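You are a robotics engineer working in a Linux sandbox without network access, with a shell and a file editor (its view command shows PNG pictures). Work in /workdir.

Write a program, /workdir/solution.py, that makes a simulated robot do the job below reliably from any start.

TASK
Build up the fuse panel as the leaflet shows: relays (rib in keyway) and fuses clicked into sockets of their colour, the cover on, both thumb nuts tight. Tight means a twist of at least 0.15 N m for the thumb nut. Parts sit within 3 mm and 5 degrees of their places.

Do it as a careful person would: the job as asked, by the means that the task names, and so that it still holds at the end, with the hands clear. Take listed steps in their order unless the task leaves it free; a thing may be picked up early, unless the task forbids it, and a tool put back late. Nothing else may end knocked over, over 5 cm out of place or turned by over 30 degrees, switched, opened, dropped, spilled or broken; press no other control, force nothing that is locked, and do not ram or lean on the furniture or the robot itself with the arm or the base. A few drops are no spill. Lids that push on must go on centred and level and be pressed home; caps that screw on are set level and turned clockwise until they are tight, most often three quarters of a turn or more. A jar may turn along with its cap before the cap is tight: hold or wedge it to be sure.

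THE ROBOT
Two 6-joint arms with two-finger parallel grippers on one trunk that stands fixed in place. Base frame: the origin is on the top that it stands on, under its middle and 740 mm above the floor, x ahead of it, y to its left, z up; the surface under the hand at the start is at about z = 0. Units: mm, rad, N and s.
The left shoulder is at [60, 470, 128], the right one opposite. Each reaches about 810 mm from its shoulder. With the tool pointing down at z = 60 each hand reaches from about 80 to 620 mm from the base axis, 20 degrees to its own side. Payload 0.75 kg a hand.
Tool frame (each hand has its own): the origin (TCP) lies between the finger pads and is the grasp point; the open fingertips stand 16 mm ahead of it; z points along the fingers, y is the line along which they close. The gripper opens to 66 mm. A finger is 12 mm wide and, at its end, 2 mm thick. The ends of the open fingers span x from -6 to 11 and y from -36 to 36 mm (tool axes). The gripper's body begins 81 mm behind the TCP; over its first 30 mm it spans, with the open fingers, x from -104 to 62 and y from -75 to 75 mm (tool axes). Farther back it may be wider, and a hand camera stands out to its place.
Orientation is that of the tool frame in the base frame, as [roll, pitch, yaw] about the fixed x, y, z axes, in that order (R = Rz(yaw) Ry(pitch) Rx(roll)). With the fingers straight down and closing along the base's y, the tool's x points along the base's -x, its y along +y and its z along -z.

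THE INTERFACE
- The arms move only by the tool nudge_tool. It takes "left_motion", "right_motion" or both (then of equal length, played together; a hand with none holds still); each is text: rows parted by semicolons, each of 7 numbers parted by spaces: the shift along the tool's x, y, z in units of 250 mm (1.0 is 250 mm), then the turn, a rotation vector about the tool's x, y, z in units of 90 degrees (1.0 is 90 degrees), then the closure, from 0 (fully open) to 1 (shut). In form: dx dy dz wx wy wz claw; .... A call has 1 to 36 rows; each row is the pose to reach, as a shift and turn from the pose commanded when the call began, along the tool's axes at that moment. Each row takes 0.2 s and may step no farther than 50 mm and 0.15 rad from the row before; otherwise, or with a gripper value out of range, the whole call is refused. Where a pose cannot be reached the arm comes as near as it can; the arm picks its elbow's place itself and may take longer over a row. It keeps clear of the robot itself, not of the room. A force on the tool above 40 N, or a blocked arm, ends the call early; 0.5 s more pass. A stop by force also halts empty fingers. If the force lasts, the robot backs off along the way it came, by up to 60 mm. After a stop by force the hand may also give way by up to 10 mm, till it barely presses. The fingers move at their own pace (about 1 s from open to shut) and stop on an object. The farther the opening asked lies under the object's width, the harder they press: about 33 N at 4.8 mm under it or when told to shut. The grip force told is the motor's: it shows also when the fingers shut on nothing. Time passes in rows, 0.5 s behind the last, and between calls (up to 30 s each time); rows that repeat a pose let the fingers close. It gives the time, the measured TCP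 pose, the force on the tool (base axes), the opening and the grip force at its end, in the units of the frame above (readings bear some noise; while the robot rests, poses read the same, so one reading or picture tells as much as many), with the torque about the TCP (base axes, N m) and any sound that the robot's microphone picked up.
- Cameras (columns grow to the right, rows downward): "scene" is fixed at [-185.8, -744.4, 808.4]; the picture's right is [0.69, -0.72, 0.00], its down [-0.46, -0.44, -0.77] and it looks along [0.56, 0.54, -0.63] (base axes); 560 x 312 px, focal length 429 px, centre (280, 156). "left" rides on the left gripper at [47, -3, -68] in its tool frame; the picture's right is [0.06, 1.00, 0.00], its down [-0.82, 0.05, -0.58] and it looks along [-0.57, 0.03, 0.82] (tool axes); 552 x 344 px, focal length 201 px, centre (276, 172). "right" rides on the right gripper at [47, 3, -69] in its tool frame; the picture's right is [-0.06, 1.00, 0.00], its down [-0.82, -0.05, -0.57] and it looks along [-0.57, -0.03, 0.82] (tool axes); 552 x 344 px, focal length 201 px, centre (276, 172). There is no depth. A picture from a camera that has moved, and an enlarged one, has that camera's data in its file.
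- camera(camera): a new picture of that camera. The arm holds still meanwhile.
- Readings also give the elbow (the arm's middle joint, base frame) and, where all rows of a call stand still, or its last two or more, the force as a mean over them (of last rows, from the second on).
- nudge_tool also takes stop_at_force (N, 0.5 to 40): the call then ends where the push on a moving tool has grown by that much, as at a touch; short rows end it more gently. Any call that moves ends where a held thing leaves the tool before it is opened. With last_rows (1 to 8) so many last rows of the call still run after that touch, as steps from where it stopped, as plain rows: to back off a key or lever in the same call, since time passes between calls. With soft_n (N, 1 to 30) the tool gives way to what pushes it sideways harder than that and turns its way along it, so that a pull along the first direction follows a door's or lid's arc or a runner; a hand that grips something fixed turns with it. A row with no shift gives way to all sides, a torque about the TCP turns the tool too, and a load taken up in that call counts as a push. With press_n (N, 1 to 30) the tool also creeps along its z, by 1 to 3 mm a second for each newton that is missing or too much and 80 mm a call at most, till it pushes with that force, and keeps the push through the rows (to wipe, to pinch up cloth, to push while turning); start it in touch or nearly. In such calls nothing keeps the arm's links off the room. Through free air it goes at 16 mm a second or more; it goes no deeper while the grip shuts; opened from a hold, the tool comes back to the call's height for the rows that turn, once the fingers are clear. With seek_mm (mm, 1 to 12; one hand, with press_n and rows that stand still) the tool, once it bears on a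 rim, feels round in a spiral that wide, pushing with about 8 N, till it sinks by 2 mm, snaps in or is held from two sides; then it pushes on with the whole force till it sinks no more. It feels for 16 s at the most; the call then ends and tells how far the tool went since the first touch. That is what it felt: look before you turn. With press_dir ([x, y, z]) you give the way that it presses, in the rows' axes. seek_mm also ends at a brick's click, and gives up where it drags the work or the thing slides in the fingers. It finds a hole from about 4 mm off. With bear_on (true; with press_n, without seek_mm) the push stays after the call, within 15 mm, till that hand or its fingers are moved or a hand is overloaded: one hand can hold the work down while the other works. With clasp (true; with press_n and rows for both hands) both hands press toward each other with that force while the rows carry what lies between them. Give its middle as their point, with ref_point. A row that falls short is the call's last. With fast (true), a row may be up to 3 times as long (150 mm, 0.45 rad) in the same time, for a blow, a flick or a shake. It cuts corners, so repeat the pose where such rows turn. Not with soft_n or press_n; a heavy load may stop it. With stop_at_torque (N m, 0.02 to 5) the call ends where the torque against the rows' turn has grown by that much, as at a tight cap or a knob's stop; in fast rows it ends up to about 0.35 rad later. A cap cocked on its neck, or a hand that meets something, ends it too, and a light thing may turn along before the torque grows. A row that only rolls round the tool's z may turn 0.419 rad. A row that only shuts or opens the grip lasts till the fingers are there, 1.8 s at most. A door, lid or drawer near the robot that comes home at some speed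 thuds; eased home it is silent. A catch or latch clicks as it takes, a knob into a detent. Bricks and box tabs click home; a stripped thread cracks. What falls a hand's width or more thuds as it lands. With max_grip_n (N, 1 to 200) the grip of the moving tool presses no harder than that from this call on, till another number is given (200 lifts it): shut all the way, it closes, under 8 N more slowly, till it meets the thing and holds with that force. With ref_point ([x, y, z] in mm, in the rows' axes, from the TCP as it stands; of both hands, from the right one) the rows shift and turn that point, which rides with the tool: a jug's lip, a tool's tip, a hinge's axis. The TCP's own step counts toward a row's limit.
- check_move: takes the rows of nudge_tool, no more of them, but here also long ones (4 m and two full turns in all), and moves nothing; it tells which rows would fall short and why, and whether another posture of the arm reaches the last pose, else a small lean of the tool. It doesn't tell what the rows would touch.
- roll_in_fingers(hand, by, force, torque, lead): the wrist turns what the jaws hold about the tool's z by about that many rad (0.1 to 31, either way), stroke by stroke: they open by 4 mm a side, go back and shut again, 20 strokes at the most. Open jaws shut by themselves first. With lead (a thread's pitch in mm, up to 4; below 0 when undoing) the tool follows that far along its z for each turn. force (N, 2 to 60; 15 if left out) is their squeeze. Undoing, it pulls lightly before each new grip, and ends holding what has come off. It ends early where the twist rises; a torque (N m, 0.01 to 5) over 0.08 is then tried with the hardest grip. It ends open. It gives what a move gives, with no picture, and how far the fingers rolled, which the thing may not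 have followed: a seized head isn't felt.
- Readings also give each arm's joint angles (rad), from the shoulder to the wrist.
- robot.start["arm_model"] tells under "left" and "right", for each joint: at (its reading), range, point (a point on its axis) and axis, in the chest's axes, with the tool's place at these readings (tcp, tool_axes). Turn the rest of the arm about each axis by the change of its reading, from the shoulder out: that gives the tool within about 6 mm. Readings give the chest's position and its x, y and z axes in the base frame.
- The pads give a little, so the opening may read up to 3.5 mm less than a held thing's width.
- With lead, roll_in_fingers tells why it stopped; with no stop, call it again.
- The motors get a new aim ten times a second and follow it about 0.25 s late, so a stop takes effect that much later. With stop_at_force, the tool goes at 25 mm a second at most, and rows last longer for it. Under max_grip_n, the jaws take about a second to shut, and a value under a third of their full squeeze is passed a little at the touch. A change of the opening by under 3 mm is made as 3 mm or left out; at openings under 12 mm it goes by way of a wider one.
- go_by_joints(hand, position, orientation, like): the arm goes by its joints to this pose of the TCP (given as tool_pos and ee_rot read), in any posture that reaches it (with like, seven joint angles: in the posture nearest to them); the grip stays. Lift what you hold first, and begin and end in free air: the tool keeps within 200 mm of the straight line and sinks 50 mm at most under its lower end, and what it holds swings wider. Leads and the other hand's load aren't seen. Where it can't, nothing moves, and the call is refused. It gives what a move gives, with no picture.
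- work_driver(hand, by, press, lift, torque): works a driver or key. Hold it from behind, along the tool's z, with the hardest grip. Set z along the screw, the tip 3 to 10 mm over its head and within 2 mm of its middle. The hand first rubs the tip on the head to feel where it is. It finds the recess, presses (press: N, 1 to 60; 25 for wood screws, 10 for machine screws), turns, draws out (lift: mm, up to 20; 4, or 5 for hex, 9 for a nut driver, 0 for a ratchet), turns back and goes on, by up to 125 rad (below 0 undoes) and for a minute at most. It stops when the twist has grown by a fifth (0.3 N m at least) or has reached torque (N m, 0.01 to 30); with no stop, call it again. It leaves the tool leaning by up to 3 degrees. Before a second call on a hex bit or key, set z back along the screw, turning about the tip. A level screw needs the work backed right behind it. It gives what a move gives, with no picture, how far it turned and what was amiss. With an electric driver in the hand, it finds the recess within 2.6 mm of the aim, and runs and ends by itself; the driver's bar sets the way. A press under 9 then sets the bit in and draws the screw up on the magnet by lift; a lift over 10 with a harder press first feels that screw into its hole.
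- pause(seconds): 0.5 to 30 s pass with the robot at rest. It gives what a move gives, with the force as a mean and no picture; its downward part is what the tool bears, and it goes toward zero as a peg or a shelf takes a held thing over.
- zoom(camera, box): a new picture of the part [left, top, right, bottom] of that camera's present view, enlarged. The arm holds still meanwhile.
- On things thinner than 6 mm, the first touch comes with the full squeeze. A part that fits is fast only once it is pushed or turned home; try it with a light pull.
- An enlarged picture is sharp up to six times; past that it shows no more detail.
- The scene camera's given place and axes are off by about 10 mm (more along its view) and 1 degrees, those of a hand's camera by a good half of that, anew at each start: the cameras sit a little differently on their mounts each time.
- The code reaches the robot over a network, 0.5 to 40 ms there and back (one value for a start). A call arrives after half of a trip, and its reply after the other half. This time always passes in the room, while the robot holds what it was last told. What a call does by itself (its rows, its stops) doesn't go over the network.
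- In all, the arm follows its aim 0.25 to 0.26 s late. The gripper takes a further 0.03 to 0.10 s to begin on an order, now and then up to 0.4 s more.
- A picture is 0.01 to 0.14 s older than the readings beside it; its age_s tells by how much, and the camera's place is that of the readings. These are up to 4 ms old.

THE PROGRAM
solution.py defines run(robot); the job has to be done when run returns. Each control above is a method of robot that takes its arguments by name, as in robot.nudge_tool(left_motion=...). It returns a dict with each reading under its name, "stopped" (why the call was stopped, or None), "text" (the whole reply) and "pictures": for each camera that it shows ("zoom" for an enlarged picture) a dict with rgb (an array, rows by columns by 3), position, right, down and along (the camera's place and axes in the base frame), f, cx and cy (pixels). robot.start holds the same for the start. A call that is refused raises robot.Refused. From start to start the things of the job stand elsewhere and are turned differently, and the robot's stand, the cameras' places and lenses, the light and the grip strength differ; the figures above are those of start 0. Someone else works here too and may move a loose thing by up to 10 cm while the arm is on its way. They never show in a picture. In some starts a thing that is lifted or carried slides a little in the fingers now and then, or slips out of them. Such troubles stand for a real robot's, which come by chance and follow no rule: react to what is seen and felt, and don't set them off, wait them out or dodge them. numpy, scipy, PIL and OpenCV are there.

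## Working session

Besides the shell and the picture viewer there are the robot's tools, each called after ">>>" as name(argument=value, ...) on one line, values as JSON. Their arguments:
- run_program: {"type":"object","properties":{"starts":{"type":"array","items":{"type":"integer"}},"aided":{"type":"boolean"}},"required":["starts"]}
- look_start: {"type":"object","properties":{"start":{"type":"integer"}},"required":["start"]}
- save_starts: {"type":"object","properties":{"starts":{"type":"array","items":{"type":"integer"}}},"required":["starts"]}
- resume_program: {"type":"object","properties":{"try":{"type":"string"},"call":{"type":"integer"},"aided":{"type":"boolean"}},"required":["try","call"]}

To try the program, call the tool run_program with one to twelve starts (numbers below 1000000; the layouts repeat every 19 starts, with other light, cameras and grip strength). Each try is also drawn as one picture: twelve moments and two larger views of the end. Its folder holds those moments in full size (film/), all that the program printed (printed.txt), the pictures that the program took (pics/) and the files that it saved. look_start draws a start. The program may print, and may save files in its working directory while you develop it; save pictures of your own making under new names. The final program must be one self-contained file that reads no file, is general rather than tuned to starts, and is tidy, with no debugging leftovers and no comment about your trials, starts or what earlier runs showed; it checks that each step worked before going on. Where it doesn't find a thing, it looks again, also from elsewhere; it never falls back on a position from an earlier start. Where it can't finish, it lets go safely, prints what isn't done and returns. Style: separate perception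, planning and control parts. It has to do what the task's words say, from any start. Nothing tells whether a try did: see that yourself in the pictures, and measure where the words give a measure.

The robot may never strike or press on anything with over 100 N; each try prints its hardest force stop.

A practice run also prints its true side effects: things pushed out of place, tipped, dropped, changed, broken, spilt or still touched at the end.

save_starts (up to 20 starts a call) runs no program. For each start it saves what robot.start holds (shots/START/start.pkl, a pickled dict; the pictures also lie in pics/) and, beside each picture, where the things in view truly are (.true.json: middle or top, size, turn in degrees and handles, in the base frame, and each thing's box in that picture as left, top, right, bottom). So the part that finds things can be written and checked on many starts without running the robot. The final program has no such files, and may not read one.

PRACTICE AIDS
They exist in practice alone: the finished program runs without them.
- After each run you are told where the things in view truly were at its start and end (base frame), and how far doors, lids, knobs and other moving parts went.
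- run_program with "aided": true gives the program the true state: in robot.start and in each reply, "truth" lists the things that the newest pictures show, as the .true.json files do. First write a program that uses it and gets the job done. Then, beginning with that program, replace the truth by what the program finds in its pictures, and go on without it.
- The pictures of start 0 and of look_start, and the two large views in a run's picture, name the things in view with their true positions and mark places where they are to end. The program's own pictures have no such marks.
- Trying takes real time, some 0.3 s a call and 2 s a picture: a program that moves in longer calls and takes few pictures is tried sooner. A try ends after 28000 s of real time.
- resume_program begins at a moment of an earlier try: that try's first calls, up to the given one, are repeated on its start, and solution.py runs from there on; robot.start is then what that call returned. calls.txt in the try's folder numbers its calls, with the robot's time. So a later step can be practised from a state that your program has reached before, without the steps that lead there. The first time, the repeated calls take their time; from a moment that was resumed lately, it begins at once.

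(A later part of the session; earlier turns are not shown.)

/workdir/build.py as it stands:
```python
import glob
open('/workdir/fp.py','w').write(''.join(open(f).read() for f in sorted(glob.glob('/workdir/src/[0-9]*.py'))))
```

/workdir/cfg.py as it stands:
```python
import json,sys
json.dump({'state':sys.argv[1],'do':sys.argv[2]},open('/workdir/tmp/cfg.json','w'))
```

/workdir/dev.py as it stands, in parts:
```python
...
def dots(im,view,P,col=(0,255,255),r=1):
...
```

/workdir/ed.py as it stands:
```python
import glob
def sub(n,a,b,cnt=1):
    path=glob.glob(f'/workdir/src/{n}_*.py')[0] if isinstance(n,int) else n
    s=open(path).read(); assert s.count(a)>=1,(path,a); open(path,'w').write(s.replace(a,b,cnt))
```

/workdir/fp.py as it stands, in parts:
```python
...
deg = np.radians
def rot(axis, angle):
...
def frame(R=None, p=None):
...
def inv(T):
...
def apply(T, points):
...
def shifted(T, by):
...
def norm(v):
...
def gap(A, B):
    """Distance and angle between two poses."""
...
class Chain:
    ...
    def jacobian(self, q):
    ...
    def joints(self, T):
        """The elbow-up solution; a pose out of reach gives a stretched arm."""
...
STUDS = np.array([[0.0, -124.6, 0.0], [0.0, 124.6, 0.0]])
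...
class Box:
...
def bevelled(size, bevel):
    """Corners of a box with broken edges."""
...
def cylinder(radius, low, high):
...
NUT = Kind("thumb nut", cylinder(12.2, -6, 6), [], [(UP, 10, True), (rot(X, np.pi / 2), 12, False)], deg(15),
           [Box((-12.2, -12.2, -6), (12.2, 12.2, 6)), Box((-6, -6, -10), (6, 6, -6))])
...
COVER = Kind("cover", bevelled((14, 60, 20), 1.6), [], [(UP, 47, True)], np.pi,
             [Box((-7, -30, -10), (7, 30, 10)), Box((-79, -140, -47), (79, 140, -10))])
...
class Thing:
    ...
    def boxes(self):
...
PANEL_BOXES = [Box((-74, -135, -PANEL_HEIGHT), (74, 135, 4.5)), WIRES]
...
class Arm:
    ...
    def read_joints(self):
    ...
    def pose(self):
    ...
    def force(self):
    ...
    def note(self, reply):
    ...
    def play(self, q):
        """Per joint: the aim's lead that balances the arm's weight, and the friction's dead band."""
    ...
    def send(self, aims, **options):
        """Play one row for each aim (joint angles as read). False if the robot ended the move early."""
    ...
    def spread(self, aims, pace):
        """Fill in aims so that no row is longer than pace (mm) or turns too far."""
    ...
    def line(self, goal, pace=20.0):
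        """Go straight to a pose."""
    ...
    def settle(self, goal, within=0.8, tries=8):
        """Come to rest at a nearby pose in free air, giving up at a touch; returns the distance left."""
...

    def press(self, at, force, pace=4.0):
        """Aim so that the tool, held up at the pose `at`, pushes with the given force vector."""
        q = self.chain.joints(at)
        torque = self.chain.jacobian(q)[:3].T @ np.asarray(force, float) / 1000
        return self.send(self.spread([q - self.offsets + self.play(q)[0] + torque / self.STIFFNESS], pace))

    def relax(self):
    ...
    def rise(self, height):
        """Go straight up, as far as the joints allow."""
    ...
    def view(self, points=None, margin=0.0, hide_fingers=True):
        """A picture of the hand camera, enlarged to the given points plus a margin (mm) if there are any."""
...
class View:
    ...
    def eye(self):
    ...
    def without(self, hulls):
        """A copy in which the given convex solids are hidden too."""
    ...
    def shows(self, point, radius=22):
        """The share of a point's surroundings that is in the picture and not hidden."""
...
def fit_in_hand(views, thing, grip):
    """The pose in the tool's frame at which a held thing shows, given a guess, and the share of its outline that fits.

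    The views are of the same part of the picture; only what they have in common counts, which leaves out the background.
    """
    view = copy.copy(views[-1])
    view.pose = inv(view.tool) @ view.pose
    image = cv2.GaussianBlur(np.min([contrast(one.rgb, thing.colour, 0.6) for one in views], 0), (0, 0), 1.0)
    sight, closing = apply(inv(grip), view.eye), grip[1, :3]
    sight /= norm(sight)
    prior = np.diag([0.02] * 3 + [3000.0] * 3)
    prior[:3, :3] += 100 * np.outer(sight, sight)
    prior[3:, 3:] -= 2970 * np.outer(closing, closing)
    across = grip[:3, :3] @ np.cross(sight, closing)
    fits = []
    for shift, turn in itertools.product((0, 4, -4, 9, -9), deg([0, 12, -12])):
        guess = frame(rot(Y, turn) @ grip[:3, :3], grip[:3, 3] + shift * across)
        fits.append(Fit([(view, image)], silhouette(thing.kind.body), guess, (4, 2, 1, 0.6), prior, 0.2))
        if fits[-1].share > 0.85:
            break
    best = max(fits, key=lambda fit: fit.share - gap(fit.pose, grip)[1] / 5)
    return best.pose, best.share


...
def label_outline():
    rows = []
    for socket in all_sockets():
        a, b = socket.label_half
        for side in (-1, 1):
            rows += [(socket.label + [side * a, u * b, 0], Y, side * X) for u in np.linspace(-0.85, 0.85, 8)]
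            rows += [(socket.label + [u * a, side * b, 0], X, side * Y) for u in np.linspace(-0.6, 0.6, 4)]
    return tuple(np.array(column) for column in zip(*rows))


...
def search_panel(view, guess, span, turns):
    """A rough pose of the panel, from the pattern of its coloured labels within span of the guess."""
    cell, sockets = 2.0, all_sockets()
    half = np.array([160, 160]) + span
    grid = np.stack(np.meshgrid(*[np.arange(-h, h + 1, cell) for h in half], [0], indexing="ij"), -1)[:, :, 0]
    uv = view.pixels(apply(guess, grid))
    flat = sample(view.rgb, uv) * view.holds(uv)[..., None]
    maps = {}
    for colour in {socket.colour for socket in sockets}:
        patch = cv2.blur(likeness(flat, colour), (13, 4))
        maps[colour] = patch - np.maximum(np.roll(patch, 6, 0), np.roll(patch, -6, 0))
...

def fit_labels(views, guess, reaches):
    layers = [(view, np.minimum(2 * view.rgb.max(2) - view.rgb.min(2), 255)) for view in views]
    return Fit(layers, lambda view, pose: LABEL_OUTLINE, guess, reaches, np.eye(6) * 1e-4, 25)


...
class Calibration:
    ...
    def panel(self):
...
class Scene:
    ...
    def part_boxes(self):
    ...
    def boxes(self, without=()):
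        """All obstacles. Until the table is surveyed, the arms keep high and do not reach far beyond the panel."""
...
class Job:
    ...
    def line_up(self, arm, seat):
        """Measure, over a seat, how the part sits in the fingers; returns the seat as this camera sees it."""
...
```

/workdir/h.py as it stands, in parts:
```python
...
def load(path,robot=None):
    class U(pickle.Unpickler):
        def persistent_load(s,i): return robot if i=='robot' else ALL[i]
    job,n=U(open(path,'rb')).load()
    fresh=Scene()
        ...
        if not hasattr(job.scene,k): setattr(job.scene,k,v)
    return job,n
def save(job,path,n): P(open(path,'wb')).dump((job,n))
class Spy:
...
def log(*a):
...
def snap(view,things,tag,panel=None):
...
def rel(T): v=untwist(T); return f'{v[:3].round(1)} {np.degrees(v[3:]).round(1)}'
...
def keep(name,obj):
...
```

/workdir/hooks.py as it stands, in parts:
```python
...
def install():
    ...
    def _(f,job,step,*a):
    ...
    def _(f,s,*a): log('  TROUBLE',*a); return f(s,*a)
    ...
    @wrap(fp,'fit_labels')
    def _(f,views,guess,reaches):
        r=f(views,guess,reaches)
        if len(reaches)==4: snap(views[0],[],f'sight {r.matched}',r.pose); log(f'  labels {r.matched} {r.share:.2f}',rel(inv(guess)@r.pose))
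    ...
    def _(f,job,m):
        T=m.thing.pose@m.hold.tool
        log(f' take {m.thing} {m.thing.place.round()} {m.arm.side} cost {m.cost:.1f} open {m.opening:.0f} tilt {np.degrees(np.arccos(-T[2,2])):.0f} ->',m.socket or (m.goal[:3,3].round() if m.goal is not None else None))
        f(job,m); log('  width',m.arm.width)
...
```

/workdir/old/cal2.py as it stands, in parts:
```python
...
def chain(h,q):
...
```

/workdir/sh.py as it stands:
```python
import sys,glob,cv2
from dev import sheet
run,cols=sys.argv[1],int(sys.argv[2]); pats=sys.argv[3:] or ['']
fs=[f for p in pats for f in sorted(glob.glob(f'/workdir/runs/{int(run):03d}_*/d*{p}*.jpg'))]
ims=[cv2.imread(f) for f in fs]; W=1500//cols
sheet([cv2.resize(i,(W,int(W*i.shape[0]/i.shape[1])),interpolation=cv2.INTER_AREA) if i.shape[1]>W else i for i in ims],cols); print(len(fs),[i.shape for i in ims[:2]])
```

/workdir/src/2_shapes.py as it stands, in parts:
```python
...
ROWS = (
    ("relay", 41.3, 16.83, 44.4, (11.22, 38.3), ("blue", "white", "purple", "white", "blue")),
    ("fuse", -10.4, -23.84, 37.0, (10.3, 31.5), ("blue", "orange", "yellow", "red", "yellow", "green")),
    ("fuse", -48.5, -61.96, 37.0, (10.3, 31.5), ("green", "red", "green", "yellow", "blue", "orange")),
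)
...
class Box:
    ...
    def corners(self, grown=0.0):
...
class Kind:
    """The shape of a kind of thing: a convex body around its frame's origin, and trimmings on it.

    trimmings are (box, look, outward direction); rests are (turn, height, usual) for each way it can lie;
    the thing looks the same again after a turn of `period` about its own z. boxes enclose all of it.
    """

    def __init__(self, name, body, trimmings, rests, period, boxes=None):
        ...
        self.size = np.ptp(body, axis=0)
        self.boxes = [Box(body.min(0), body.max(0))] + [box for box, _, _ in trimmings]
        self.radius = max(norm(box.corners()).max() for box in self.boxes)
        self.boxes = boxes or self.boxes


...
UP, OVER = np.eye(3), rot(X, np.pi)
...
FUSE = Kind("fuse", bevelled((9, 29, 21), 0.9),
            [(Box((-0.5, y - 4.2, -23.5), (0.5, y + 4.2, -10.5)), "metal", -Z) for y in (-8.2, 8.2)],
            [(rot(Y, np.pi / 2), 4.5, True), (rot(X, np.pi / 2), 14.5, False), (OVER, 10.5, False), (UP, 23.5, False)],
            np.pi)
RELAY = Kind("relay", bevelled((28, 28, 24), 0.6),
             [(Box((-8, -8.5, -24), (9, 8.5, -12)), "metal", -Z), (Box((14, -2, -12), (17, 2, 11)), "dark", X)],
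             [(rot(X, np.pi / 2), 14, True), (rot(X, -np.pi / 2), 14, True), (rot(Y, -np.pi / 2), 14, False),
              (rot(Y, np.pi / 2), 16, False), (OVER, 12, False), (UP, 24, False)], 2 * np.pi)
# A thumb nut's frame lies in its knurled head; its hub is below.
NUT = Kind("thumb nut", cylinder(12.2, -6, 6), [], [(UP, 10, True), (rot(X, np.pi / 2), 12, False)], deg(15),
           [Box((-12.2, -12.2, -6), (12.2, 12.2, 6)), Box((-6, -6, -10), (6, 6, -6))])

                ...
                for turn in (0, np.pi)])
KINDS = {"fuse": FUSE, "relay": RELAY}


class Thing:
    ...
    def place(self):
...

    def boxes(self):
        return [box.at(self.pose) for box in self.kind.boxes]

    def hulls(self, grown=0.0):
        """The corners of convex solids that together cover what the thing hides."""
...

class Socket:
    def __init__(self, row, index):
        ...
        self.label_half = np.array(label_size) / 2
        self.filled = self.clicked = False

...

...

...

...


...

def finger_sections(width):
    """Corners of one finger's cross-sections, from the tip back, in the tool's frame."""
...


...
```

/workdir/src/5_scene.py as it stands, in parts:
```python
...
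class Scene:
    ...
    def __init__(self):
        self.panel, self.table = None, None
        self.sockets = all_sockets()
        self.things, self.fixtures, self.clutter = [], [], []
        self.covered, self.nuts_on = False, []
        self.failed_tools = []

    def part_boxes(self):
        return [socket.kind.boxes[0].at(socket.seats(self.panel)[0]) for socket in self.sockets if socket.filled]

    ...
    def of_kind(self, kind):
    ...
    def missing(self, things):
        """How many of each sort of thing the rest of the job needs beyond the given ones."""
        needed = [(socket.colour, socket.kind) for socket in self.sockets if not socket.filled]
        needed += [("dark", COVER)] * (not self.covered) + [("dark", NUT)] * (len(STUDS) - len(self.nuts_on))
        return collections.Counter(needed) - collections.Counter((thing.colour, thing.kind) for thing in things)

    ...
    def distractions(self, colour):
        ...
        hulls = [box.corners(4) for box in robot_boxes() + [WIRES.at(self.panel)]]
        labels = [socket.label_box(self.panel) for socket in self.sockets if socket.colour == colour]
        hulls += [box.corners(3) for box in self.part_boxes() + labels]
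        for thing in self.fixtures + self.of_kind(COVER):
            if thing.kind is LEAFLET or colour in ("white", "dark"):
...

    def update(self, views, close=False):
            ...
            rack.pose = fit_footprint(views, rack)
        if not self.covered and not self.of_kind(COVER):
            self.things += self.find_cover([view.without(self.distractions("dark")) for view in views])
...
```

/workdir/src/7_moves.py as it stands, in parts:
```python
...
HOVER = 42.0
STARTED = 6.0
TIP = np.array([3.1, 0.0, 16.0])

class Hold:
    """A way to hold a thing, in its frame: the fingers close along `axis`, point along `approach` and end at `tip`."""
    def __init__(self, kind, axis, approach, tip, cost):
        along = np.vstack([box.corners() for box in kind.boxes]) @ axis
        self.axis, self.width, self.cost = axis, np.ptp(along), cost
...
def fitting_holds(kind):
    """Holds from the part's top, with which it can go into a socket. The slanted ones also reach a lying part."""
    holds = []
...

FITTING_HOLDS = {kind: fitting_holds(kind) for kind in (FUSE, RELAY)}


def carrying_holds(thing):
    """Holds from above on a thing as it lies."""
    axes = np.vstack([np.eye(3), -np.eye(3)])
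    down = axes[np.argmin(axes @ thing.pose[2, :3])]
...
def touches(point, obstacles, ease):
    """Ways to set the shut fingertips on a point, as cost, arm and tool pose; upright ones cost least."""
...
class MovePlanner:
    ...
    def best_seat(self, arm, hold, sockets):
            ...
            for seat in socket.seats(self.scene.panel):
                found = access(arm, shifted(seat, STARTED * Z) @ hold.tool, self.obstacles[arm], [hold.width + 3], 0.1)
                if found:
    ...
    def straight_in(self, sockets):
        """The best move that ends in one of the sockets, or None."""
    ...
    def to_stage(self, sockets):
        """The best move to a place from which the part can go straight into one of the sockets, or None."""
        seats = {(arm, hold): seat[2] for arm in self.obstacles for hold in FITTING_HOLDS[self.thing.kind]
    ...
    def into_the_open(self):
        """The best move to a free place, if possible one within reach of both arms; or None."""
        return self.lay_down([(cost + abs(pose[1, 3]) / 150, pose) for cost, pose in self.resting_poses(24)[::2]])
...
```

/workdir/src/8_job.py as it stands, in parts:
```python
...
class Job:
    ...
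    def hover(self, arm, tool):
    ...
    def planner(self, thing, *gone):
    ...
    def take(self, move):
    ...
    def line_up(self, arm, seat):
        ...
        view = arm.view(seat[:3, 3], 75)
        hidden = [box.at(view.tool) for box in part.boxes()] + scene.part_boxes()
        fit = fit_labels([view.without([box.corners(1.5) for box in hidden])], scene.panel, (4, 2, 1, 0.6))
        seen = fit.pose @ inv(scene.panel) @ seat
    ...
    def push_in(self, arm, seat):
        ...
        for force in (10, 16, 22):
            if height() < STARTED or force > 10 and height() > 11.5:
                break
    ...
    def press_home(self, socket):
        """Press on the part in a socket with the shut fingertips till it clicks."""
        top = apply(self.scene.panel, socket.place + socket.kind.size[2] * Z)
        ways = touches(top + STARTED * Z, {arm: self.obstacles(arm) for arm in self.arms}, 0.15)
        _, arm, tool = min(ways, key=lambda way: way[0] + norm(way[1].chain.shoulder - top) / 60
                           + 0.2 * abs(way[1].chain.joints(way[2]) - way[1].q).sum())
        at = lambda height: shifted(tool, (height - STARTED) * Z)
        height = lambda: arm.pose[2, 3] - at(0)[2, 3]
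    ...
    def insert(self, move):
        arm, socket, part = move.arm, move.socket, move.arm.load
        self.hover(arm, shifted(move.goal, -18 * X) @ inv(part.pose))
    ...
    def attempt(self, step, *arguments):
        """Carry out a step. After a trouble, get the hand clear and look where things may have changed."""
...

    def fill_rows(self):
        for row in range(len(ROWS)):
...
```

View /workdir/tmp/g.png

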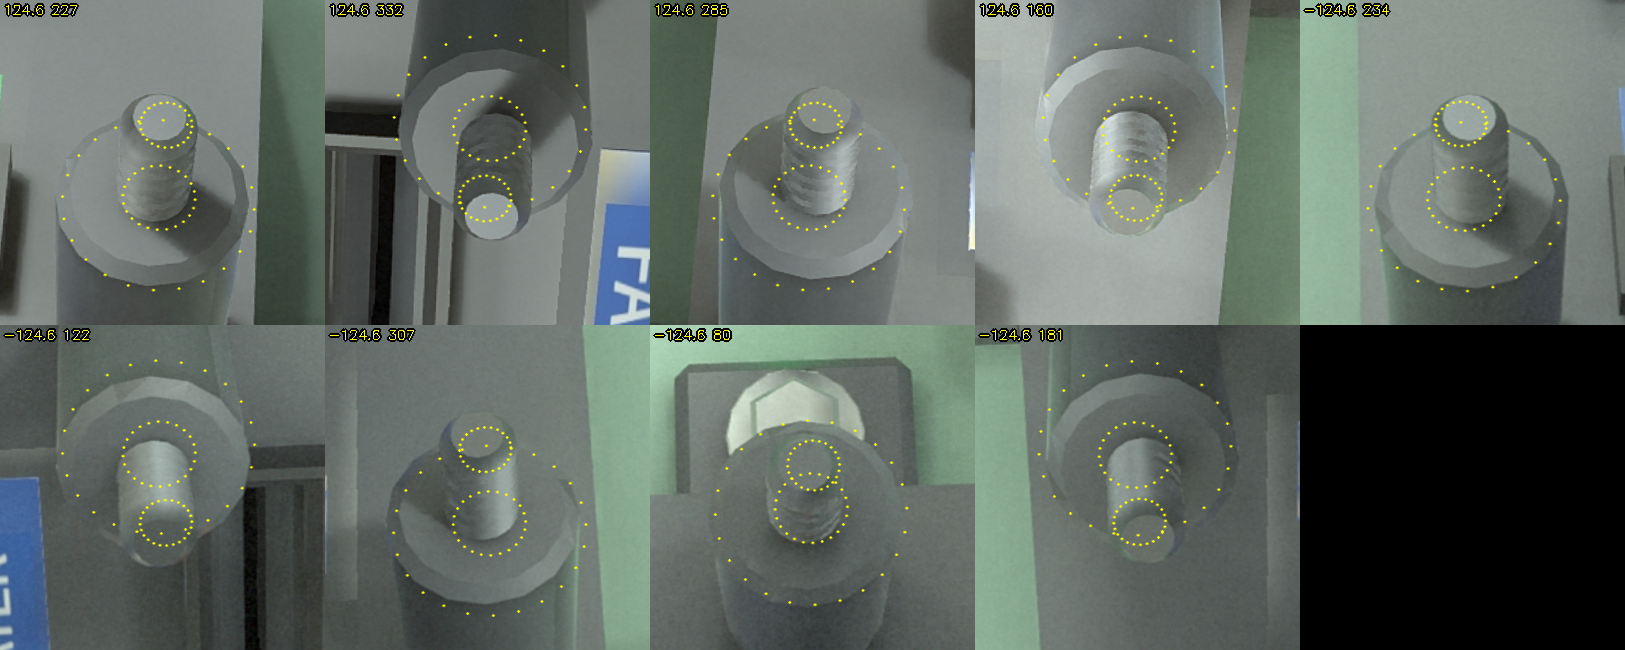

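View /workdir/tmp/h.png

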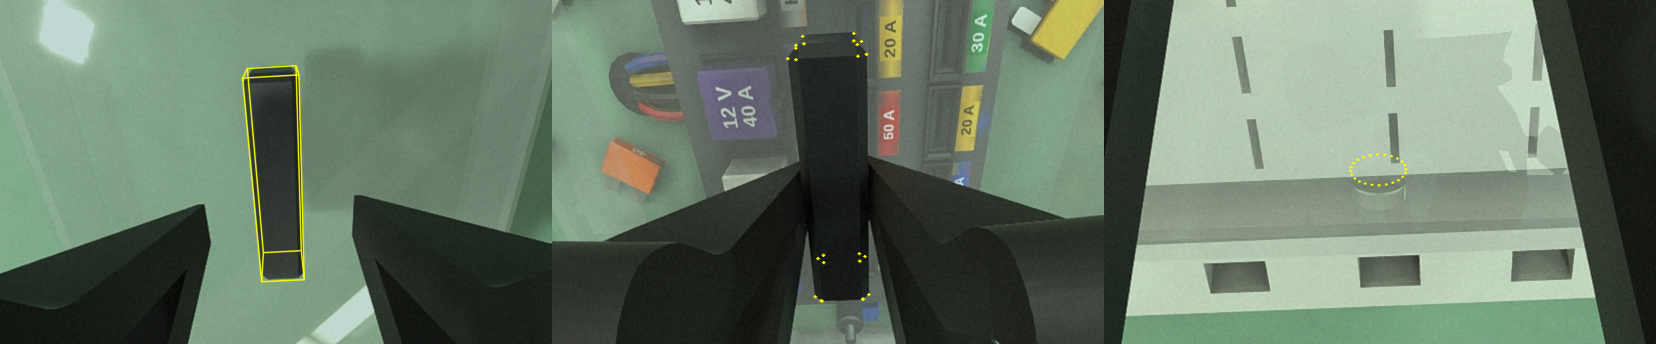

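```bash
cd /workdir; python3 - <<'E'
from ed import sub
sub(2,'''STUDS = np.array([[0.0, -124.6, 0.0], [0.0, 124.6, 0.0]])
POST_HEIGHT, STUD_HEIGHT = 30.0, 42.0''','''STUDS = np.array([[0.3, -124.0, 0.0], [0.3, 124.0, 0.0]])
POST_HEIGHT, PLATE_HEIGHT, STUD_HEIGHT = 32.0, 35.0, 43.7''')
sub(2,'bevelled((14, 60, 20), 1.6)','bevelled((14, 60, 20), 1.68)')
sub(2,'''def all_sockets():''','''def cover_seats(panel):
    return [panel @ frame(rot(Z, turn), STUDS.mean(0) + (PLATE_HEIGHT + 10) * Z) for turn in (0, np.pi)]


def nut_seats(panel, stud, level):
    """The poses in which a thumb nut is on a stud with its underside at a level above the panel."""
    return [panel @ frame(rot(Z, turn), STUDS[stud] + (level + 10) * Z) for turn in deg(np.arange(0, 360, 30))]


def all_sockets():''')
sub(2,'Box((-7, -7, 0), (7, 7, POST_HEIGHT)','Box((-8, -8, 0), (8, 8, POST_HEIGHT)')
sub(5,'''        return [box.at(self.panel) for box in PANEL_BOXES] + self.part_boxes()
''','''        boxes = [box.at(self.panel) for box in PANEL_BOXES] + self.part_boxes()
        boxes += [box.at(cover_seats(self.panel)[0]) for box in COVER.boxes if self.covered]
        return boxes + [NUT.boxes[0].at(nut_seats(self.panel, stud, PLATE_HEIGHT)[0]) for stud in self.nuts_on]
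''')
sub(4,'''    prior = np.diag([0.02] * 3 + [3000.0] * 3)
    prior[:3, :3] += 100 * np.outer(sight, sight)
    prior[3:, 3:] -= 2970 * np.outer(closing, closing)
''','''    prior = np.diag([0.02] * 3 + [3000.0] * 3)
    prior[:3, :3] += (1 if thing.colour == "dark" else 100) * np.outer(sight, sight)
    prior[3:, 3:] += (0 if thing.colour == "dark" else -2970) * np.outer(closing, closing)
''')
E
python3 build.py; cat > x1.py <<'E'
sc=job.scene; arm=job.arms[1]
goal=min(cover_seats(sc.panel),key=lambda T: gap(T,arm.pose@arm.load.pose)[1])
seat=job.line_up(arm,goal)
grip=arm.load.pose
at=lambda h: shifted(seat,h*Z)@inv(grip)
def st(tag): log(tag,rel(inv(seat)@arm.pose@grip),arm.force,arm.reading['right_ft_torque'])
arm.line(at(17)); arm.settle(at(16),.6); st('settled')
k=apply(arm.pose@grip,STUDS-10*Z); k=k[np.argmin(apply(inv(arm.pose),k)[:,0])]
u=arm.view(k,20,hide_fingers=False); im=bgr(u); dots(im,u,k+cylinder(4,0,0)[:24],r=.7); cv2.imwrite('d9998_hole.jpg',im)
for h in (12,9,6,3,0,-1):
    arm.line(at(h),5); st(h)
    if arm.touching: break
arm.press(arm.pose,-8*Z); st('pressed')
u=arm.view(k-15*Z,20,hide_fingers=False); cv2.imwrite('d9999_hole.jpg',bgr(u))
arm.relax(); arm.grip(34); arm.rise(50); sc.covered=True
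E
python3 cfg.py 'runs/025_start0/state0664.pkl' 'exec(open("/workdir/x1.py").read(),globals())'
```

```text
(no output)
```

>>> resume_program(try="025_start0", call=664)

```text
start 0: the program ran to its end; ended at 913 s after 26 calls; force stops 0; side effects: none; picture: runs/026_start0/film.png
truly, at the start (base frame, mm): panel cover middle [345.0, -480.0, 29.0], turned 135.0 degrees; blue relay middle [440.0, 61.0, 14.0], turned -157.0 degrees; white relay middle [333.0, 409.0, 14.0], turned -95.0 degrees; purple relay middle [432.0, 435.0, 14.0], turned 84.0 degrees; white relay middle [546.0, 190.0, 14.0], turned -4.0 degrees; blue relay middle [569.0, 351.0, 14.0], turned 121.0 degrees; yellow blade fuse middle [421.0, 130.0, 5.0], turned 63.0 degrees; red blade fuse middle [489.0, 251.0, 5.0], turned -48.0 degrees; yellow blade fuse middle [168.0, -71.0, 5.0], turned -118.0 degrees; orange blade fuse middle [402.0, -1.0, 5.0], turned -36.0 degrees; blue blade fuse middle [124.0, 177.0, 5.0], turned 108.0 degrees; orange blade fuse middle [407.0, -103.0, 5.0], turned -48.0 degrees; blue blade fuse middle [268.0, 113.0, 9.0], turned -178.0 degrees; yellow blade fuse middle [162.0, 84.0, 5.0], turned 104.0 degrees; green blade fuse middle [162.0, 301.0, 5.0], turned 10.0 degrees; red blade fuse middle [108.0, -37.0, 5.0], turned 121.0 degrees
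truly, at the end (base frame, mm): panel cover middle [275.0, -51.0, 59.0], turned -90.0 degrees; white relay middle [314.0, -94.0, 41.0], turned -90.0 degrees; purple relay middle [314.0, -50.0, 41.0], turned -90.0 degrees; white relay middle [314.0, -6.0, 41.0], turned -90.0 degrees; blue relay middle [314.0, 39.0, 41.0], turned -90.0 degrees; green blade fuse middle [462.0, -21.0, 5.0], turned -45.0 degrees; yellow blade fuse middle [421.0, 130.0, 5.0], turned 63.0 degrees; red blade fuse middle [489.0, 251.0, 5.0], turned -48.0 degrees; yellow blade fuse middle [168.0, -71.0, 5.0], turned -118.0 degrees; orange blade fuse middle [402.0, -1.0, 5.0], turned -36.0 degrees; blue blade fuse middle [124.0, 177.0, 5.0], turned 108.0 degrees; orange blade fuse middle [407.0, -103.0, 5.0], turned -48.0 degrees; blue blade fuse middle [268.0, 113.0, 9.0], turned -178.0 degrees; yellow blade fuse middle [162.0, 84.0, 5.0], turned 104.0 degrees; green blade fuse middle [162.0, 301.0, 5.0], turned 10.0 degrees; red blade fuse middle [108.0, -37.0, 5.0], turned 121.0 degrees
calls 690 sim 913 wall 83 in calls 23 pics 5
```

```bash
cd /workdir; cut -c1-220 runs/026_start0/log.txt; python3 sh.py 26 2
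```

```text
668   hand 0.86 [0.  1.8 1. ] [-0.1  0.2 -0.3]
669   labels 0 0.00 [0. 0. 0.] [0. 0. 0.]
678    settle x8 [-0.  -0.3 -0.7] F [ 1.   1.1 -5. ]
678 settled [ 0.   0.3 15.3] [ 0.1 -0.1 -0. ] [ 1.   1.1 -5. ] [0.11, -0.07, 0.05]
680 12 [-0.3  0.4 10.7] [ 0.1  0.  -0. ] [ 0.5  0.5 -0.4] [-0.08, 0.07, -0.02]
681 9 [0.  0.9 9.3] [ 0.2 -0.  -0. ] [ 0.4  1.8 -1.2] [-0.09, 0.05, -0.04]
682 6 [0.5 0.3 4.9] [ 0.  -0.1 -0.1] [0.2 1.9 0.1] [-0.08, 0.02, 0.02]
683 3 [0.6 0.3 1.6] [ 0.2 -0.2 -0. ] [0.  1.5 0.2] [-0.05, 0.07, 0.0]
684 0 [0.  0.4 0.6] [ 0.1 -0.  -0. ] [ 0.9  1.6 -1. ] [-0.09, -0.01, -0.03]
685 -1 [ 0.2  0.3 -1.6] [-0.   0.1  0. ] [ 0.2  1.7 -1.4] [-0.09, 0.05, -0.01]
686    press 8 z 86.4 moved [-0.3  0.2 -1.5] F [-0.5 -0.3  6.2] w 13.6
686 pressed [ 0.5  0.1 -3. ] [ 0.  -0.1  0. ] [-0.5 -0.3  6.2] [0.21, -0.04, 0.0]
688    press 0 z 85.0 moved [-0.  -0.  -0.5] F [-1.4 -1.8 -3.6] w 13.4
4 [(344, 552, 3), (344, 552, 3)]
```

View /workdir/tmp/g.png

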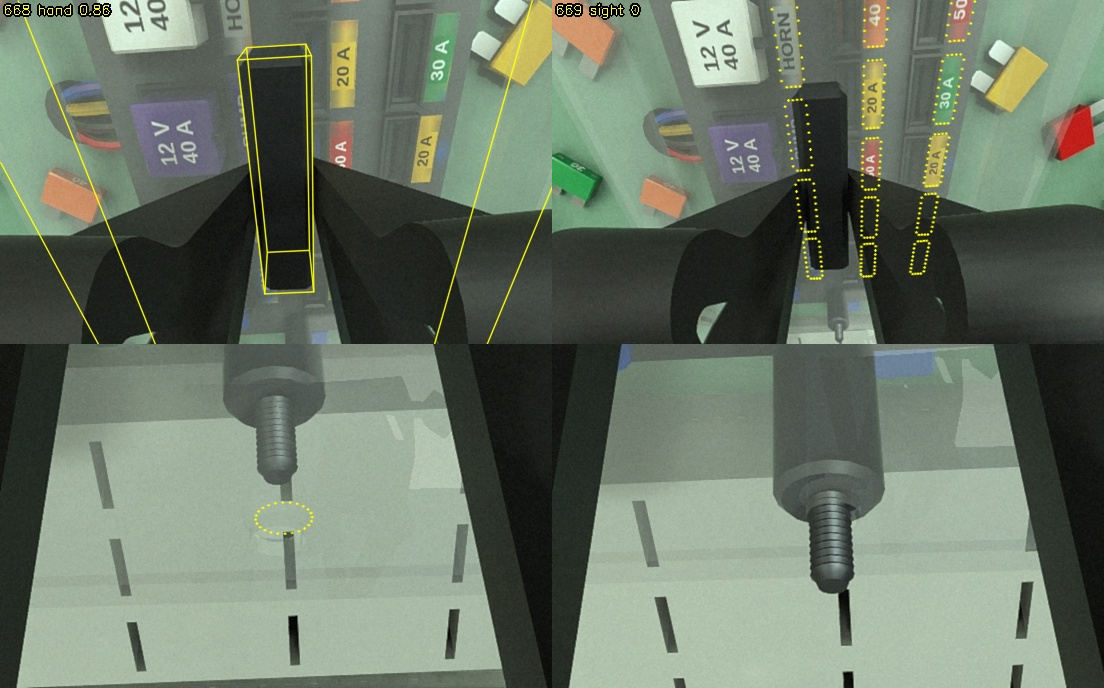

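```bash
cd /workdir; python3 - <<'E'
from ed import sub
import re
s=open('src/2_shapes.py').read()
a=s.index('class Socket:'); b=s.index('def finger_sections')
s=s[:a]+'''class Place:
    """Where a thing belongs on the panel: the middle of its body, and the turns in which it may sit there.

    The fingers let go of it `started` above that.
    """

    def __init__(self, name, kind, colour, middle, turns, started=0.0):
        self.name, self.kind, self.colour, self.middle, self.turns, self.started = name, kind, colour, middle, turns, started
        self.filled = self.fast = False

    def suits(self, thing):
        return thing.kind is self.kind and thing.colour == self.colour

    def seats(self, panel):
        return [panel @ frame(rot(Z, turn), self.middle) for turn in self.turns]

    def __str__(self):
        return self.name


class Socket(Place):
    def __init__(self, row, index):
        name, x, label_x, pitch, label_size, colours = ROWS[row]
        y = (index - (len(colours) - 1) / 2) * pitch
        kind, height, turns = (RELAY, 12.8, [np.pi]) if name == "relay" else (FUSE, 10.5, [np.pi, 0])
        super().__init__(f"{colours[index]} {name} in row {row + 1}, place {index + 1} from the right",
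                         kind, colours[index], np.array([x, y, height]), turns, 6.0)
        self.label, self.label_half = np.array([label_x, y, 0.0]), np.array(label_size) / 2

    def label_box(self, panel):
        return Box((*-self.label_half, 0), (*self.label_half, 0), panel @ frame(p=self.label))


def leaflet_steps():
    """The places to be filled, grouped by the leaflet's steps."""
    rows = [[Socket(row, index) for index in range(len(ROWS[row][-1]))] for row in range(len(ROWS))]
    above = (PLATE_HEIGHT + 10) * Z
    cover = Place("cover", COVER, "dark", STUDS.mean(0) + above, [0, np.pi])
    nuts = [Place(f"{side} thumb nut", NUT, "dark", stud + above, deg(np.arange(0, 360, 30)))
            for side, stud in zip(("right", "left"), STUDS)]
    return rows + [[cover], nuts]


SOCKETS = [socket for row in leaflet_steps()[:len(ROWS)] for socket in row]


'''+s[b:]
s=s.replace('KINDS = {"fuse": FUSE, "relay": RELAY}\n','').replace('32.0, 35.0, 43.7','31.5, 33.5, 43.7')
s=s.replace('''    the thing looks the same again after a turn of `period` about its own z. boxes enclose all of it.
''','''    the thing looks the same again after a turn of `period` about its own z. boxes enclose all of it,
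    and `visible` are the corners of all that shows.
''')
s=s.replace('''        self.boxes = [Box(body.min(0), body.max(0))] + [box for box, _, _ in trimmings]
        self.radius = max(norm(box.corners()).max() for box in self.boxes)
        self.boxes = boxes or self.boxes
''','''        self.boxes = boxes or [Box(body.min(0), body.max(0))] + [box for box, _, _ in trimmings]
        self.visible = np.vstack([body] + [box.corners() for box, _, _ in trimmings])
        self.radius = norm(self.visible).max()
''')
s=s.replace('''NUT = Kind("thumb nut", cylinder(12.2, -6, 6), [], [(UP, 10, True), (rot(X, np.pi / 2), 12, False)], deg(15),
           [Box((-12.2, -12.2, -6), (12.2, 12.2, 6)), Box((-6, -6, -10), (6, 6, -6))])''','''NUT = Kind("thumb nut", cylinder(12.2, -6, 6), [(Box((-5.5, -5.5, -10), (5.5, 5.5, -6)), "dark", -Z)],
           [(UP, 10, True), (rot(X, np.pi / 2), 12, False)], deg(15))''')
open('src/2_shapes.py','w').write(s)
sub(4,'for socket in all_sockets():','for socket in SOCKETS:')
sub(4,'cell, sockets = 2.0, all_sockets()','cell, sockets = 2.0, SOCKETS')
sub(5,'''        self.sockets = all_sockets()
''','''        self.steps = leaflet_steps()
        self.places = [place for step in self.steps for place in step]
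''')
sub(5,'''        self.covered, self.nuts_on = False, []
''','')
s=open('src/5_scene.py').read()
a=s.index('    def part_boxes'); b=s.index('    def boxes(self')
s=s[:a]+'''    def fitted(self):
        return [Thing(place.kind, place.colour, place.seats(self.panel)[0]) for place in self.places if place.filled]

    def panel_boxes(self):
        boxes = [box.at(self.panel) for box in PANEL_BOXES]
        return boxes + [box for thing in self.fitted() for box in thing.boxes()[:2 if thing.kind is COVER else 1]]

'''+s[b:]
a=s.index('        needed = [(socket.colour'); b=s.index('        return collections.Counter(needed)')
s=s[:a]+'''        needed = [(place.colour, place.kind) for place in self.places if not place.filled]
'''+s[b:]
s=s.replace('''        labels = [socket.label_box(self.panel) for socket in self.sockets if socket.colour == colour]
        hulls += [box.corners(3) for box in self.part_boxes() + labels]
''','''        hulls += [socket.label_box(self.panel).corners(3) for socket in SOCKETS if socket.colour == colour]
        hulls += [thing.hulls(3)[0] for thing in self.fitted()]
''')
s=s.replace('''        if not self.covered and not self.of_kind(COVER):''','''        if self.missing(self.things)["dark", COVER]:''')
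open('src/5_scene.py','w').write(s)
sub(7,'STARTED = 6.0\n','')
sub(7,'along = np.vstack([box.corners() for box in kind.boxes]) @ axis','along = kind.visible @ axis')
sub(7,'''FITTING_HOLDS = {kind: fitting_holds(kind) for kind in (FUSE, RELAY)}
''','''FITTING_HOLDS = {kind: fitting_holds(kind) for kind in (FUSE, RELAY)}
FITTING_HOLDS[COVER] = [Hold(COVER, axis, rot(axis, lean) @ -Z, -5 * Z, 2 * abs(lean))
                        for axis in (X, -X) for lean in deg([0, 12, -12, 25, -25, 38, -38])]
FITTING_HOLDS[NUT] = [Hold(NUT, axis, -Z, np.cross(Z, axis) * TIP[0] - 4.5 * Z, 0.0)
                      for axis in (rot(Z, turn) @ X for turn in deg(np.arange(0, 360, 15)))]
''')
s=open('src/7_moves.py').read()
s=s.replace('shifted(seat, STARTED * Z) @ hold.tool','shifted(seat, socket.started * Z) @ hold.tool')
s=s.replace('sockets','places').replace('socket','place').replace('can go into a place','can go into a socket')
s=s.replace('a seat in `place`, or else a place on the table','a seat in `place`, or else a spot on the table')
s=s.replace('The best move to a place from','The best move to a spot from').replace('The best move to a free place','The best move to a free spot')
open('src/7_moves.py','w').write(s)
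s=open('src/8_job.py').read()
s=s.replace('''        hidden = [box.at(view.tool) for box in part.boxes()] + scene.part_boxes()
        fit = fit_labels([view.without([box.corners(1.5) for box in hidden])], scene.panel, (4, 2, 1, 0.6))''','''        hidden = [Thing(part.kind, part.colour, view.tool @ grip)] + scene.fitted()
        fit = fit_labels([view.without([thing.hulls(1.5)[0] for thing in hidden])], scene.panel, (4, 2, 1, 0.6))''')
s=s.replace('if height() < STARTED or','if height() < 6 or')
s=s.replace('''        top = apply(self.scene.panel, socket.place + socket.kind.size[2] * Z)
        ways = touches(top + STARTED * Z,''','''        top = apply(self.scene.panel, socket.middle + socket.kind.size[2] / 2 * Z)
        ways = touches(top + socket.started * Z,''').replace('(height - STARTED)','(height - socket.started)').replace('.clicked','.fast')
s=s.replace('move.socket','move.place')
a=s.index('    def fill_rows')
s=s[:a]+'''    def build(self, steps):
        for step in steps:
            while places := [place for place in step if not place.filled]:
                if self.troubles > 30:
                    return
                self.attempt(self.advance, places)
'''
s=s.replace('sockets','places').replace('[socket for socket in places if socket.suits(part)]','[place for place in places if place.suits(part)]').replace('socket.suits(thing) for socket in places','place.suits(thing) for place in places')
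open('src/8_job.py','w').write(s)
s=open('hooks.py').read().replace('m.socket','m.place').replace('.clicked','.fast'); open('hooks.py','w').write(s)
sub('h.py',"""    return job,n
""","""    sc=job.scene
    if hasattr(sc,'sockets'):
        for o,p in zip(sc.sockets,sc.places): p.filled=o.filled; p.fast=getattr(o,'clicked',False)
        sc.places[17].filled=getattr(sc,'covered',False); del sc.sockets
        for t in sc.of_kind(NUT): t.pose=frame(None,[*t.place[:2],10])
    return job,n
""")
E
python3 build.py; cat > x1.py <<'E'
sc=job.scene; pl=sc.steps[4]
nut=max(sc.of_kind(NUT),key=lambda t:t.place[0])
move=job.planner(nut).straight_in(pl); arm=move.arm; job.take(move)
start=shifted(move.goal,(STUD_HEIGHT-PLATE_HEIGHT)*Z)
job.hover(arm,shifted(start,-18*X)@inv(arm.load.pose))
seat=job.line_up(arm,start)
grip=arm.load.pose; log('grip',grip[:3,3])
at=lambda h: shifted(seat,h*Z)@inv(grip)
def st(tag): log(tag,rel(inv(seat)@arm.pose@grip),arm.force,arm.reading['right_ft_torque'],arm.width)
def pic(tag): u=arm.view(seat[:3,3],25,hide_fingers=False); snap(u,[],tag)
arm.line(at(6)); arm.settle(at(5),.6); st('settled'); pic('above')
for h in (2,0,-2,-4,-6):
    arm.line(at(h),5); st(h)
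    if arm.force[2]>5: break
arm.press(arm.pose,-6*Z); st('pressed'); pic('on')
save(job,f'state{robot.n:04d}.pkl',robot.n); keep('seat',(seat,grip))
arm.load=None
for k in range(3):
    arm.note(robot.roll_in_fingers(hand=arm.side,by=20,force=15,torque=0.25,lead=1.0)); st('rolled'); log([l for l in arm.reading['text'].splitlines() if not l.startswith(('left','right','chest'))],robot.t); pic('rolled')
log(list(arm.reading.keys()))
E
python3 cfg.py 'runs/026_start0/state0690.pkl' 'exec(open("/workdir/x1.py").read(),globals())'
```

```text
(no output)
```

>>> resume_program(try="026_start0", call=690)

```text
start 0: the program ran to its end; ended at 962 s after 33 calls; force stops 0; side effects: none; picture: runs/027_start0/film.png
truly, at the start (base frame, mm): panel cover middle [345.0, -480.0, 29.0], turned 135.0 degrees; blue relay middle [440.0, 61.0, 14.0], turned -157.0 degrees; white relay middle [333.0, 409.0, 14.0], turned -95.0 degrees; purple relay middle [432.0, 435.0, 14.0], turned 84.0 degrees; white relay middle [546.0, 190.0, 14.0], turned -4.0 degrees; blue relay middle [569.0, 351.0, 14.0], turned 121.0 degrees; yellow blade fuse middle [421.0, 130.0, 5.0], turned 63.0 degrees; red blade fuse middle [489.0, 251.0, 5.0], turned -48.0 degrees; yellow blade fuse middle [168.0, -71.0, 5.0], turned -118.0 degrees; orange blade fuse middle [402.0, -1.0, 5.0], turned -36.0 degrees; blue blade fuse middle [124.0, 177.0, 5.0], turned 108.0 degrees; orange blade fuse middle [407.0, -103.0, 5.0], turned -48.0 degrees; blue blade fuse middle [268.0, 113.0, 9.0], turned -178.0 degrees; yellow blade fuse middle [162.0, 84.0, 5.0], turned 104.0 degrees; green blade fuse middle [162.0, 301.0, 5.0], turned 10.0 degrees; red blade fuse middle [108.0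, -37.0, 5.0], turned 121.0 degrees
truly, at the end (base frame, mm): panel cover middle [275.0, -51.0, 59.0], turned -90.0 degrees; white relay middle [314.0, -94.0, 41.0], turned -90.0 degrees; purple relay middle [314.0, -50.0, 41.0], turned -90.0 degrees; white relay middle [314.0, -6.0, 41.0], turned -90.0 degrees; blue relay middle [314.0, 39.0, 41.0], turned -90.0 degrees; yellow blade fuse middle [421.0, 130.0, 5.0], turned 63.0 degrees; red blade fuse middle [489.0, 251.0, 5.0], turned -48.0 degrees; yellow blade fuse middle [168.0, -71.0, 5.0], turned -118.0 degrees; blue blade fuse middle [124.0, 177.0, 5.0], turned 108.0 degrees; yellow blade fuse middle [162.0, 84.0, 5.0], turned 104.0 degrees; green blade fuse middle [162.0, 301.0, 5.0], turned 10.0 degrees; red blade fuse middle [108.0, -37.0, 5.0], turned 121.0 degrees; thumb nut middle [63.0, -90.0, 8.0], turned -25.0 degrees; thumb nut middle [274.0, -144.0, 77.0], turned 174.0 degrees; leaflet middle [611.0, -83.0, 133.0], turned -87.0 degrees; relay carrier middle [330.0, 325.0, 10.0], turned -90.0 degrees
calls 723 sim 962 wall 68 in calls 48 pics 9
```

```bash
cd /workdir; cut -c1-700 runs/027_start0/log.txt; python3 sh.py 27 4
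```

```text
690  take dark thumb nut [ 244. -233.   10.] right cost 0.4 open 38 tilt 0 -> right thumb nut
693   hover 0.75 [-0.  -0.1  0. ] [ 0.   0.1 -4.4]
696    settle x2 [ 0.1  0.2 -0.9] F [ 1.   0.3 -1.9]
699    settle x2 [-0.2 -0.2 -0.6] F [ 0.9  1.5 -1.7]
701   width 22.2
706   hand 0.72 [0.1 0.5 1.4] [-11.9   0.1  -0.1]
707   labels 56 0.71 [-0.4 -0.2  4.2] [ 3.  -0.5  0.1]
707 grip [ 0.51  0.11 10.14]
712    settle x4 [0.3 0.3 0.2] F [-0.4  1.1  2. ]
712 settled [0.4 0.1 5.2] [ 0.2 -0.2  0.4] [-0.4  1.1  2. ] [-0.07, 0.11, 0.0] 22.2
714 2 [1.3 0.2 2.9] [ 0.2 -0.2  0.2] [0.3 1.1 1.8] [-0.08, 0.06, -0.01] 22.2
715 0 [1.4 0.1 1.7] [ 0.2 -0.3  0.2] [ 0.4 -1.5  9.9] [-0.13, 0.1, 0.01] 22.2
716    press 6 z 99.2 moved [ 0.  0. -0.] F [-0.1  0.8  6.5] w 22.2
716 pressed [1.5 0.1 1.7] [ 0.1 -0.3  0.3] [-0.1  0.8  6.5] [-0.11, 0.07, 0.0] 22.2
718    STOP roll_in_fingers the grip shut on nothing
718 rolled [-0.5 -0.5  1.8] [  0.8 -26.4 128.2] [-0.2 -1.1 -0.1] [0.04, 0.01, -0.03] 0.0
718 ['time_s: 957.7', 'fingers rolled: 0.873', 'strokes: 1', 'stopped: the grip shut on nothing'] 957.7
720    STOP roll_in_fingers the jaws are shut, and hold nothing
720 rolled [-0.5 -0.6  1.6] [  0.9 -26.4 128.2] [-0.2 -0.3  0. ] [0.01, 0.01, -0.05] 0.0
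720 ['time_s: 959.8', 'fingers rolled: 0.0', 'strokes: 0', 'stopped: the jaws are shut, and hold nothing'] 959.8
722    STOP roll_in_fingers the jaws are shut, and hold nothing
722 rolled [-0.5 -0.6  1.5] [  0.9 -26.4 128.2] [-1.1 -1.3 -0.1] [0.01, 0.01, -0.05] 0.0
722 ['time_s: 961.8', 'fingers rolled: 0.0', 'strokes: 0', 'stopped: the jaws are shut, and hold nothing'] 961.8
723 ['stopped', 'text', 'time_s', 'left_tool_pos', 'left_ee_rot', 'left_wrist_force', 'left_mean force', 'left_ft_torque', 'left_width', 'left_grasp_force', 'left_joint angles', 'left_elbow', 'right_tool_pos', 'right_ee_rot', 'right_wrist_force', 'right_mean force', 'right_ft_torque', 'right_width', 'right_grasp_force', 'right_joint angles', 'right_elbow', 'chest position', 'chest axes', 'fingers rolled', 'strokes', 'pictures']
8 [(344, 552, 3), (344, 552, 3)]
```

View /workdir/tmp/g.png

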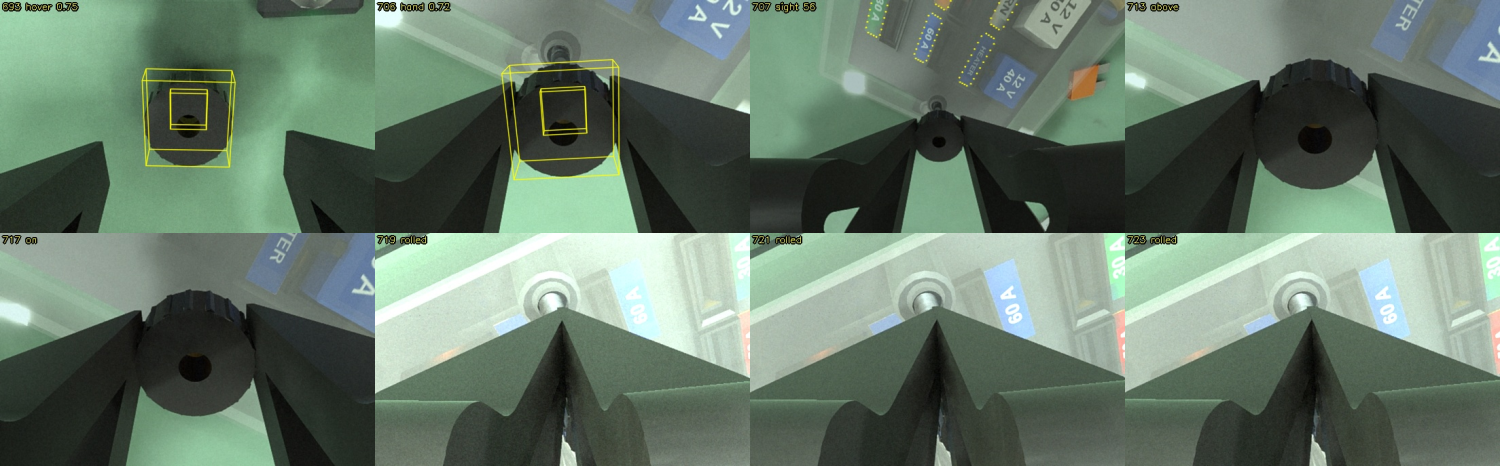

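```bash
cd /workdir; python3 - <<'E'
from ed import sub
sub(4,'''    prior[:3, :3] += (1 if thing.colour == "dark" else 100) * np.outer(sight, sight)
    prior[3:, 3:] += (0 if thing.colour == "dark" else -2970) * np.outer(closing, closing)
''','''    part = thing.kind in (FUSE, RELAY)
    prior[:3, :3] += (100 if part else 4) * np.outer(sight, sight)
    prior[3:, 3:] += -2970 * np.outer(closing, closing) if part else np.eye(3) * 1e5 * (thing.kind is NUT)
''')
sub(4,'deg([0, 12, -12])):\n        guess','deg([0, 12, -12] if part else [0])):\n        guess')
sub(4,'def fit_labels(views, guess, reaches):','def fit_labels(views, guess, reaches, prior=np.eye(6) * 1e-4):')
sub(4,'LABEL_OUTLINE, guess, reaches, np.eye(6) * 1e-4, 25)','LABEL_OUTLINE, guess, reaches, prior, 25)')
sub(8,'''        fit = fit_labels([view.without([thing.hulls(1.5)[0] for thing in hidden])], scene.panel, (4, 2, 1, 0.6))
        seen = fit.pose @ inv(scene.panel) @ seat
        return seen if fit.matched > 40 and all(np.less(gap(seen, seat), (6, deg(3)))) else seat
''','''        view = view.without([thing.hulls(1.5)[0] for thing in hidden])
        fit = fit_labels([view], scene.panel, (3, 2, 1, 0.6), np.diag([6, 6, 10] + [4e5] * 3))
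        return fit.pose @ inv(scene.panel) @ seat if fit.matched > 25 and fit.share > 0.45 else seat
''')
sub('hooks.py','''def _(f,views,guess,reaches):
        r=f(views,guess,reaches)''','''def _(f,views,guess,reaches,*a):
        r=f(views,guess,reaches,*a)''')
sub(3,'''    def press(self, at, force, pace=4.0):
        """Aim so that the tool, held up at the pose `at`, pushes with the given force vector."""
        q = self.chain.joints(at)
        torque = self.chain.jacobian(q)[:3].T @ np.asarray(force, float) / 1000
        return self.send(self.spread([q - self.offsets + self.play(q)[0] + torque / self.STIFFNESS], pace))
''','''    def pushing(self, q, force):
        """The aim with which the tool, held up at the joint angles q, pushes with a force vector."""
        torque = self.chain.jacobian(q)[:3].T @ np.asarray(force, float) / 1000
        return q - self.offsets + self.play(q)[0] + torque / self.STIFFNESS

    def press(self, at, force, pace=4.0):
        return self.send(self.spread([self.pushing(self.chain.joints(at), force)], pace))

    def roll(self, angle, force):
        """Turn the wrist while pushing with a force vector."""
        aim, count = self.pushing(self.q, force), int(abs(angle) / 0.3) + 1
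        aim[5] = self.aim[5]
        self.send(self.spread([aim], 4.0))
        return self.send([aim + np.eye(6)[5] * angle * (k + 1) / count for k in range(count)])
''')
E
python3 build.py; cat > x1.py <<'E'
sc=job.scene; pl=sc.steps[4]
nut=max(sc.of_kind(NUT),key=lambda t:t.place[0])
move=job.planner(nut).straight_in(pl); arm=move.arm; job.take(move)
goal=min(move.place.seats(sc.panel),key=lambda T: abs(arm.chain.joints(T@inv(arm.load.pose))[5]+2.5))
start=shifted(goal,(STUD_HEIGHT-PLATE_HEIGHT)*Z)
job.hover(arm,shifted(start,-18*X)@inv(arm.load.pose))
seat=job.line_up(arm,start)
grip=arm.load.pose; log('grip',grip[:3,3])
at=lambda h: shifted(seat,h*Z)@inv(grip)
def st(tag): log(tag,apply(inv(seat),(arm.pose@grip)[:3,3]),arm.force,arm.reading['right_ft_torque'],arm.width,arm.q[5].round(3),(arm.aim-arm.read_joints())[5].round(3))
def pic(tag): u=arm.view(seat[:3,3],25,hide_fingers=False); snap(u,[],tag)
arm.line(at(6)); arm.settle(at(5),.6); st('settled'); pic('above')
for h in (2,0,-2,-4,-6):
    arm.line(at(h),5); st(h)
    if arm.force[2]>5: break
arm.press(arm.pose,-6*Z); st('pressed'); pic('on')
save(job,f'state{robot.n:04d}.pkl',robot.n); keep('seat',(seat,grip))
for k in range(3): arm.roll(1.7,-6*Z); st('roll')
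arm.press(arm.pose,9*Z); st('pull'); arm.relax(); st('relax'); pic('turned')
arm.load=None
for k in range(4):
    arm.note(robot.roll_in_fingers(hand=arm.side,by=20,force=15,torque=0.25,lead=1.0)); st('rolled'); log([l for l in arm.reading['text'].splitlines() if not l.startswith(('left','right','chest'))],robot.t); pic('rolled')
E
python3 cfg.py 'runs/026_start0/state0690.pkl' 'exec(open("/workdir/x1.py").read(),globals())'
```

```text
(no output)
```

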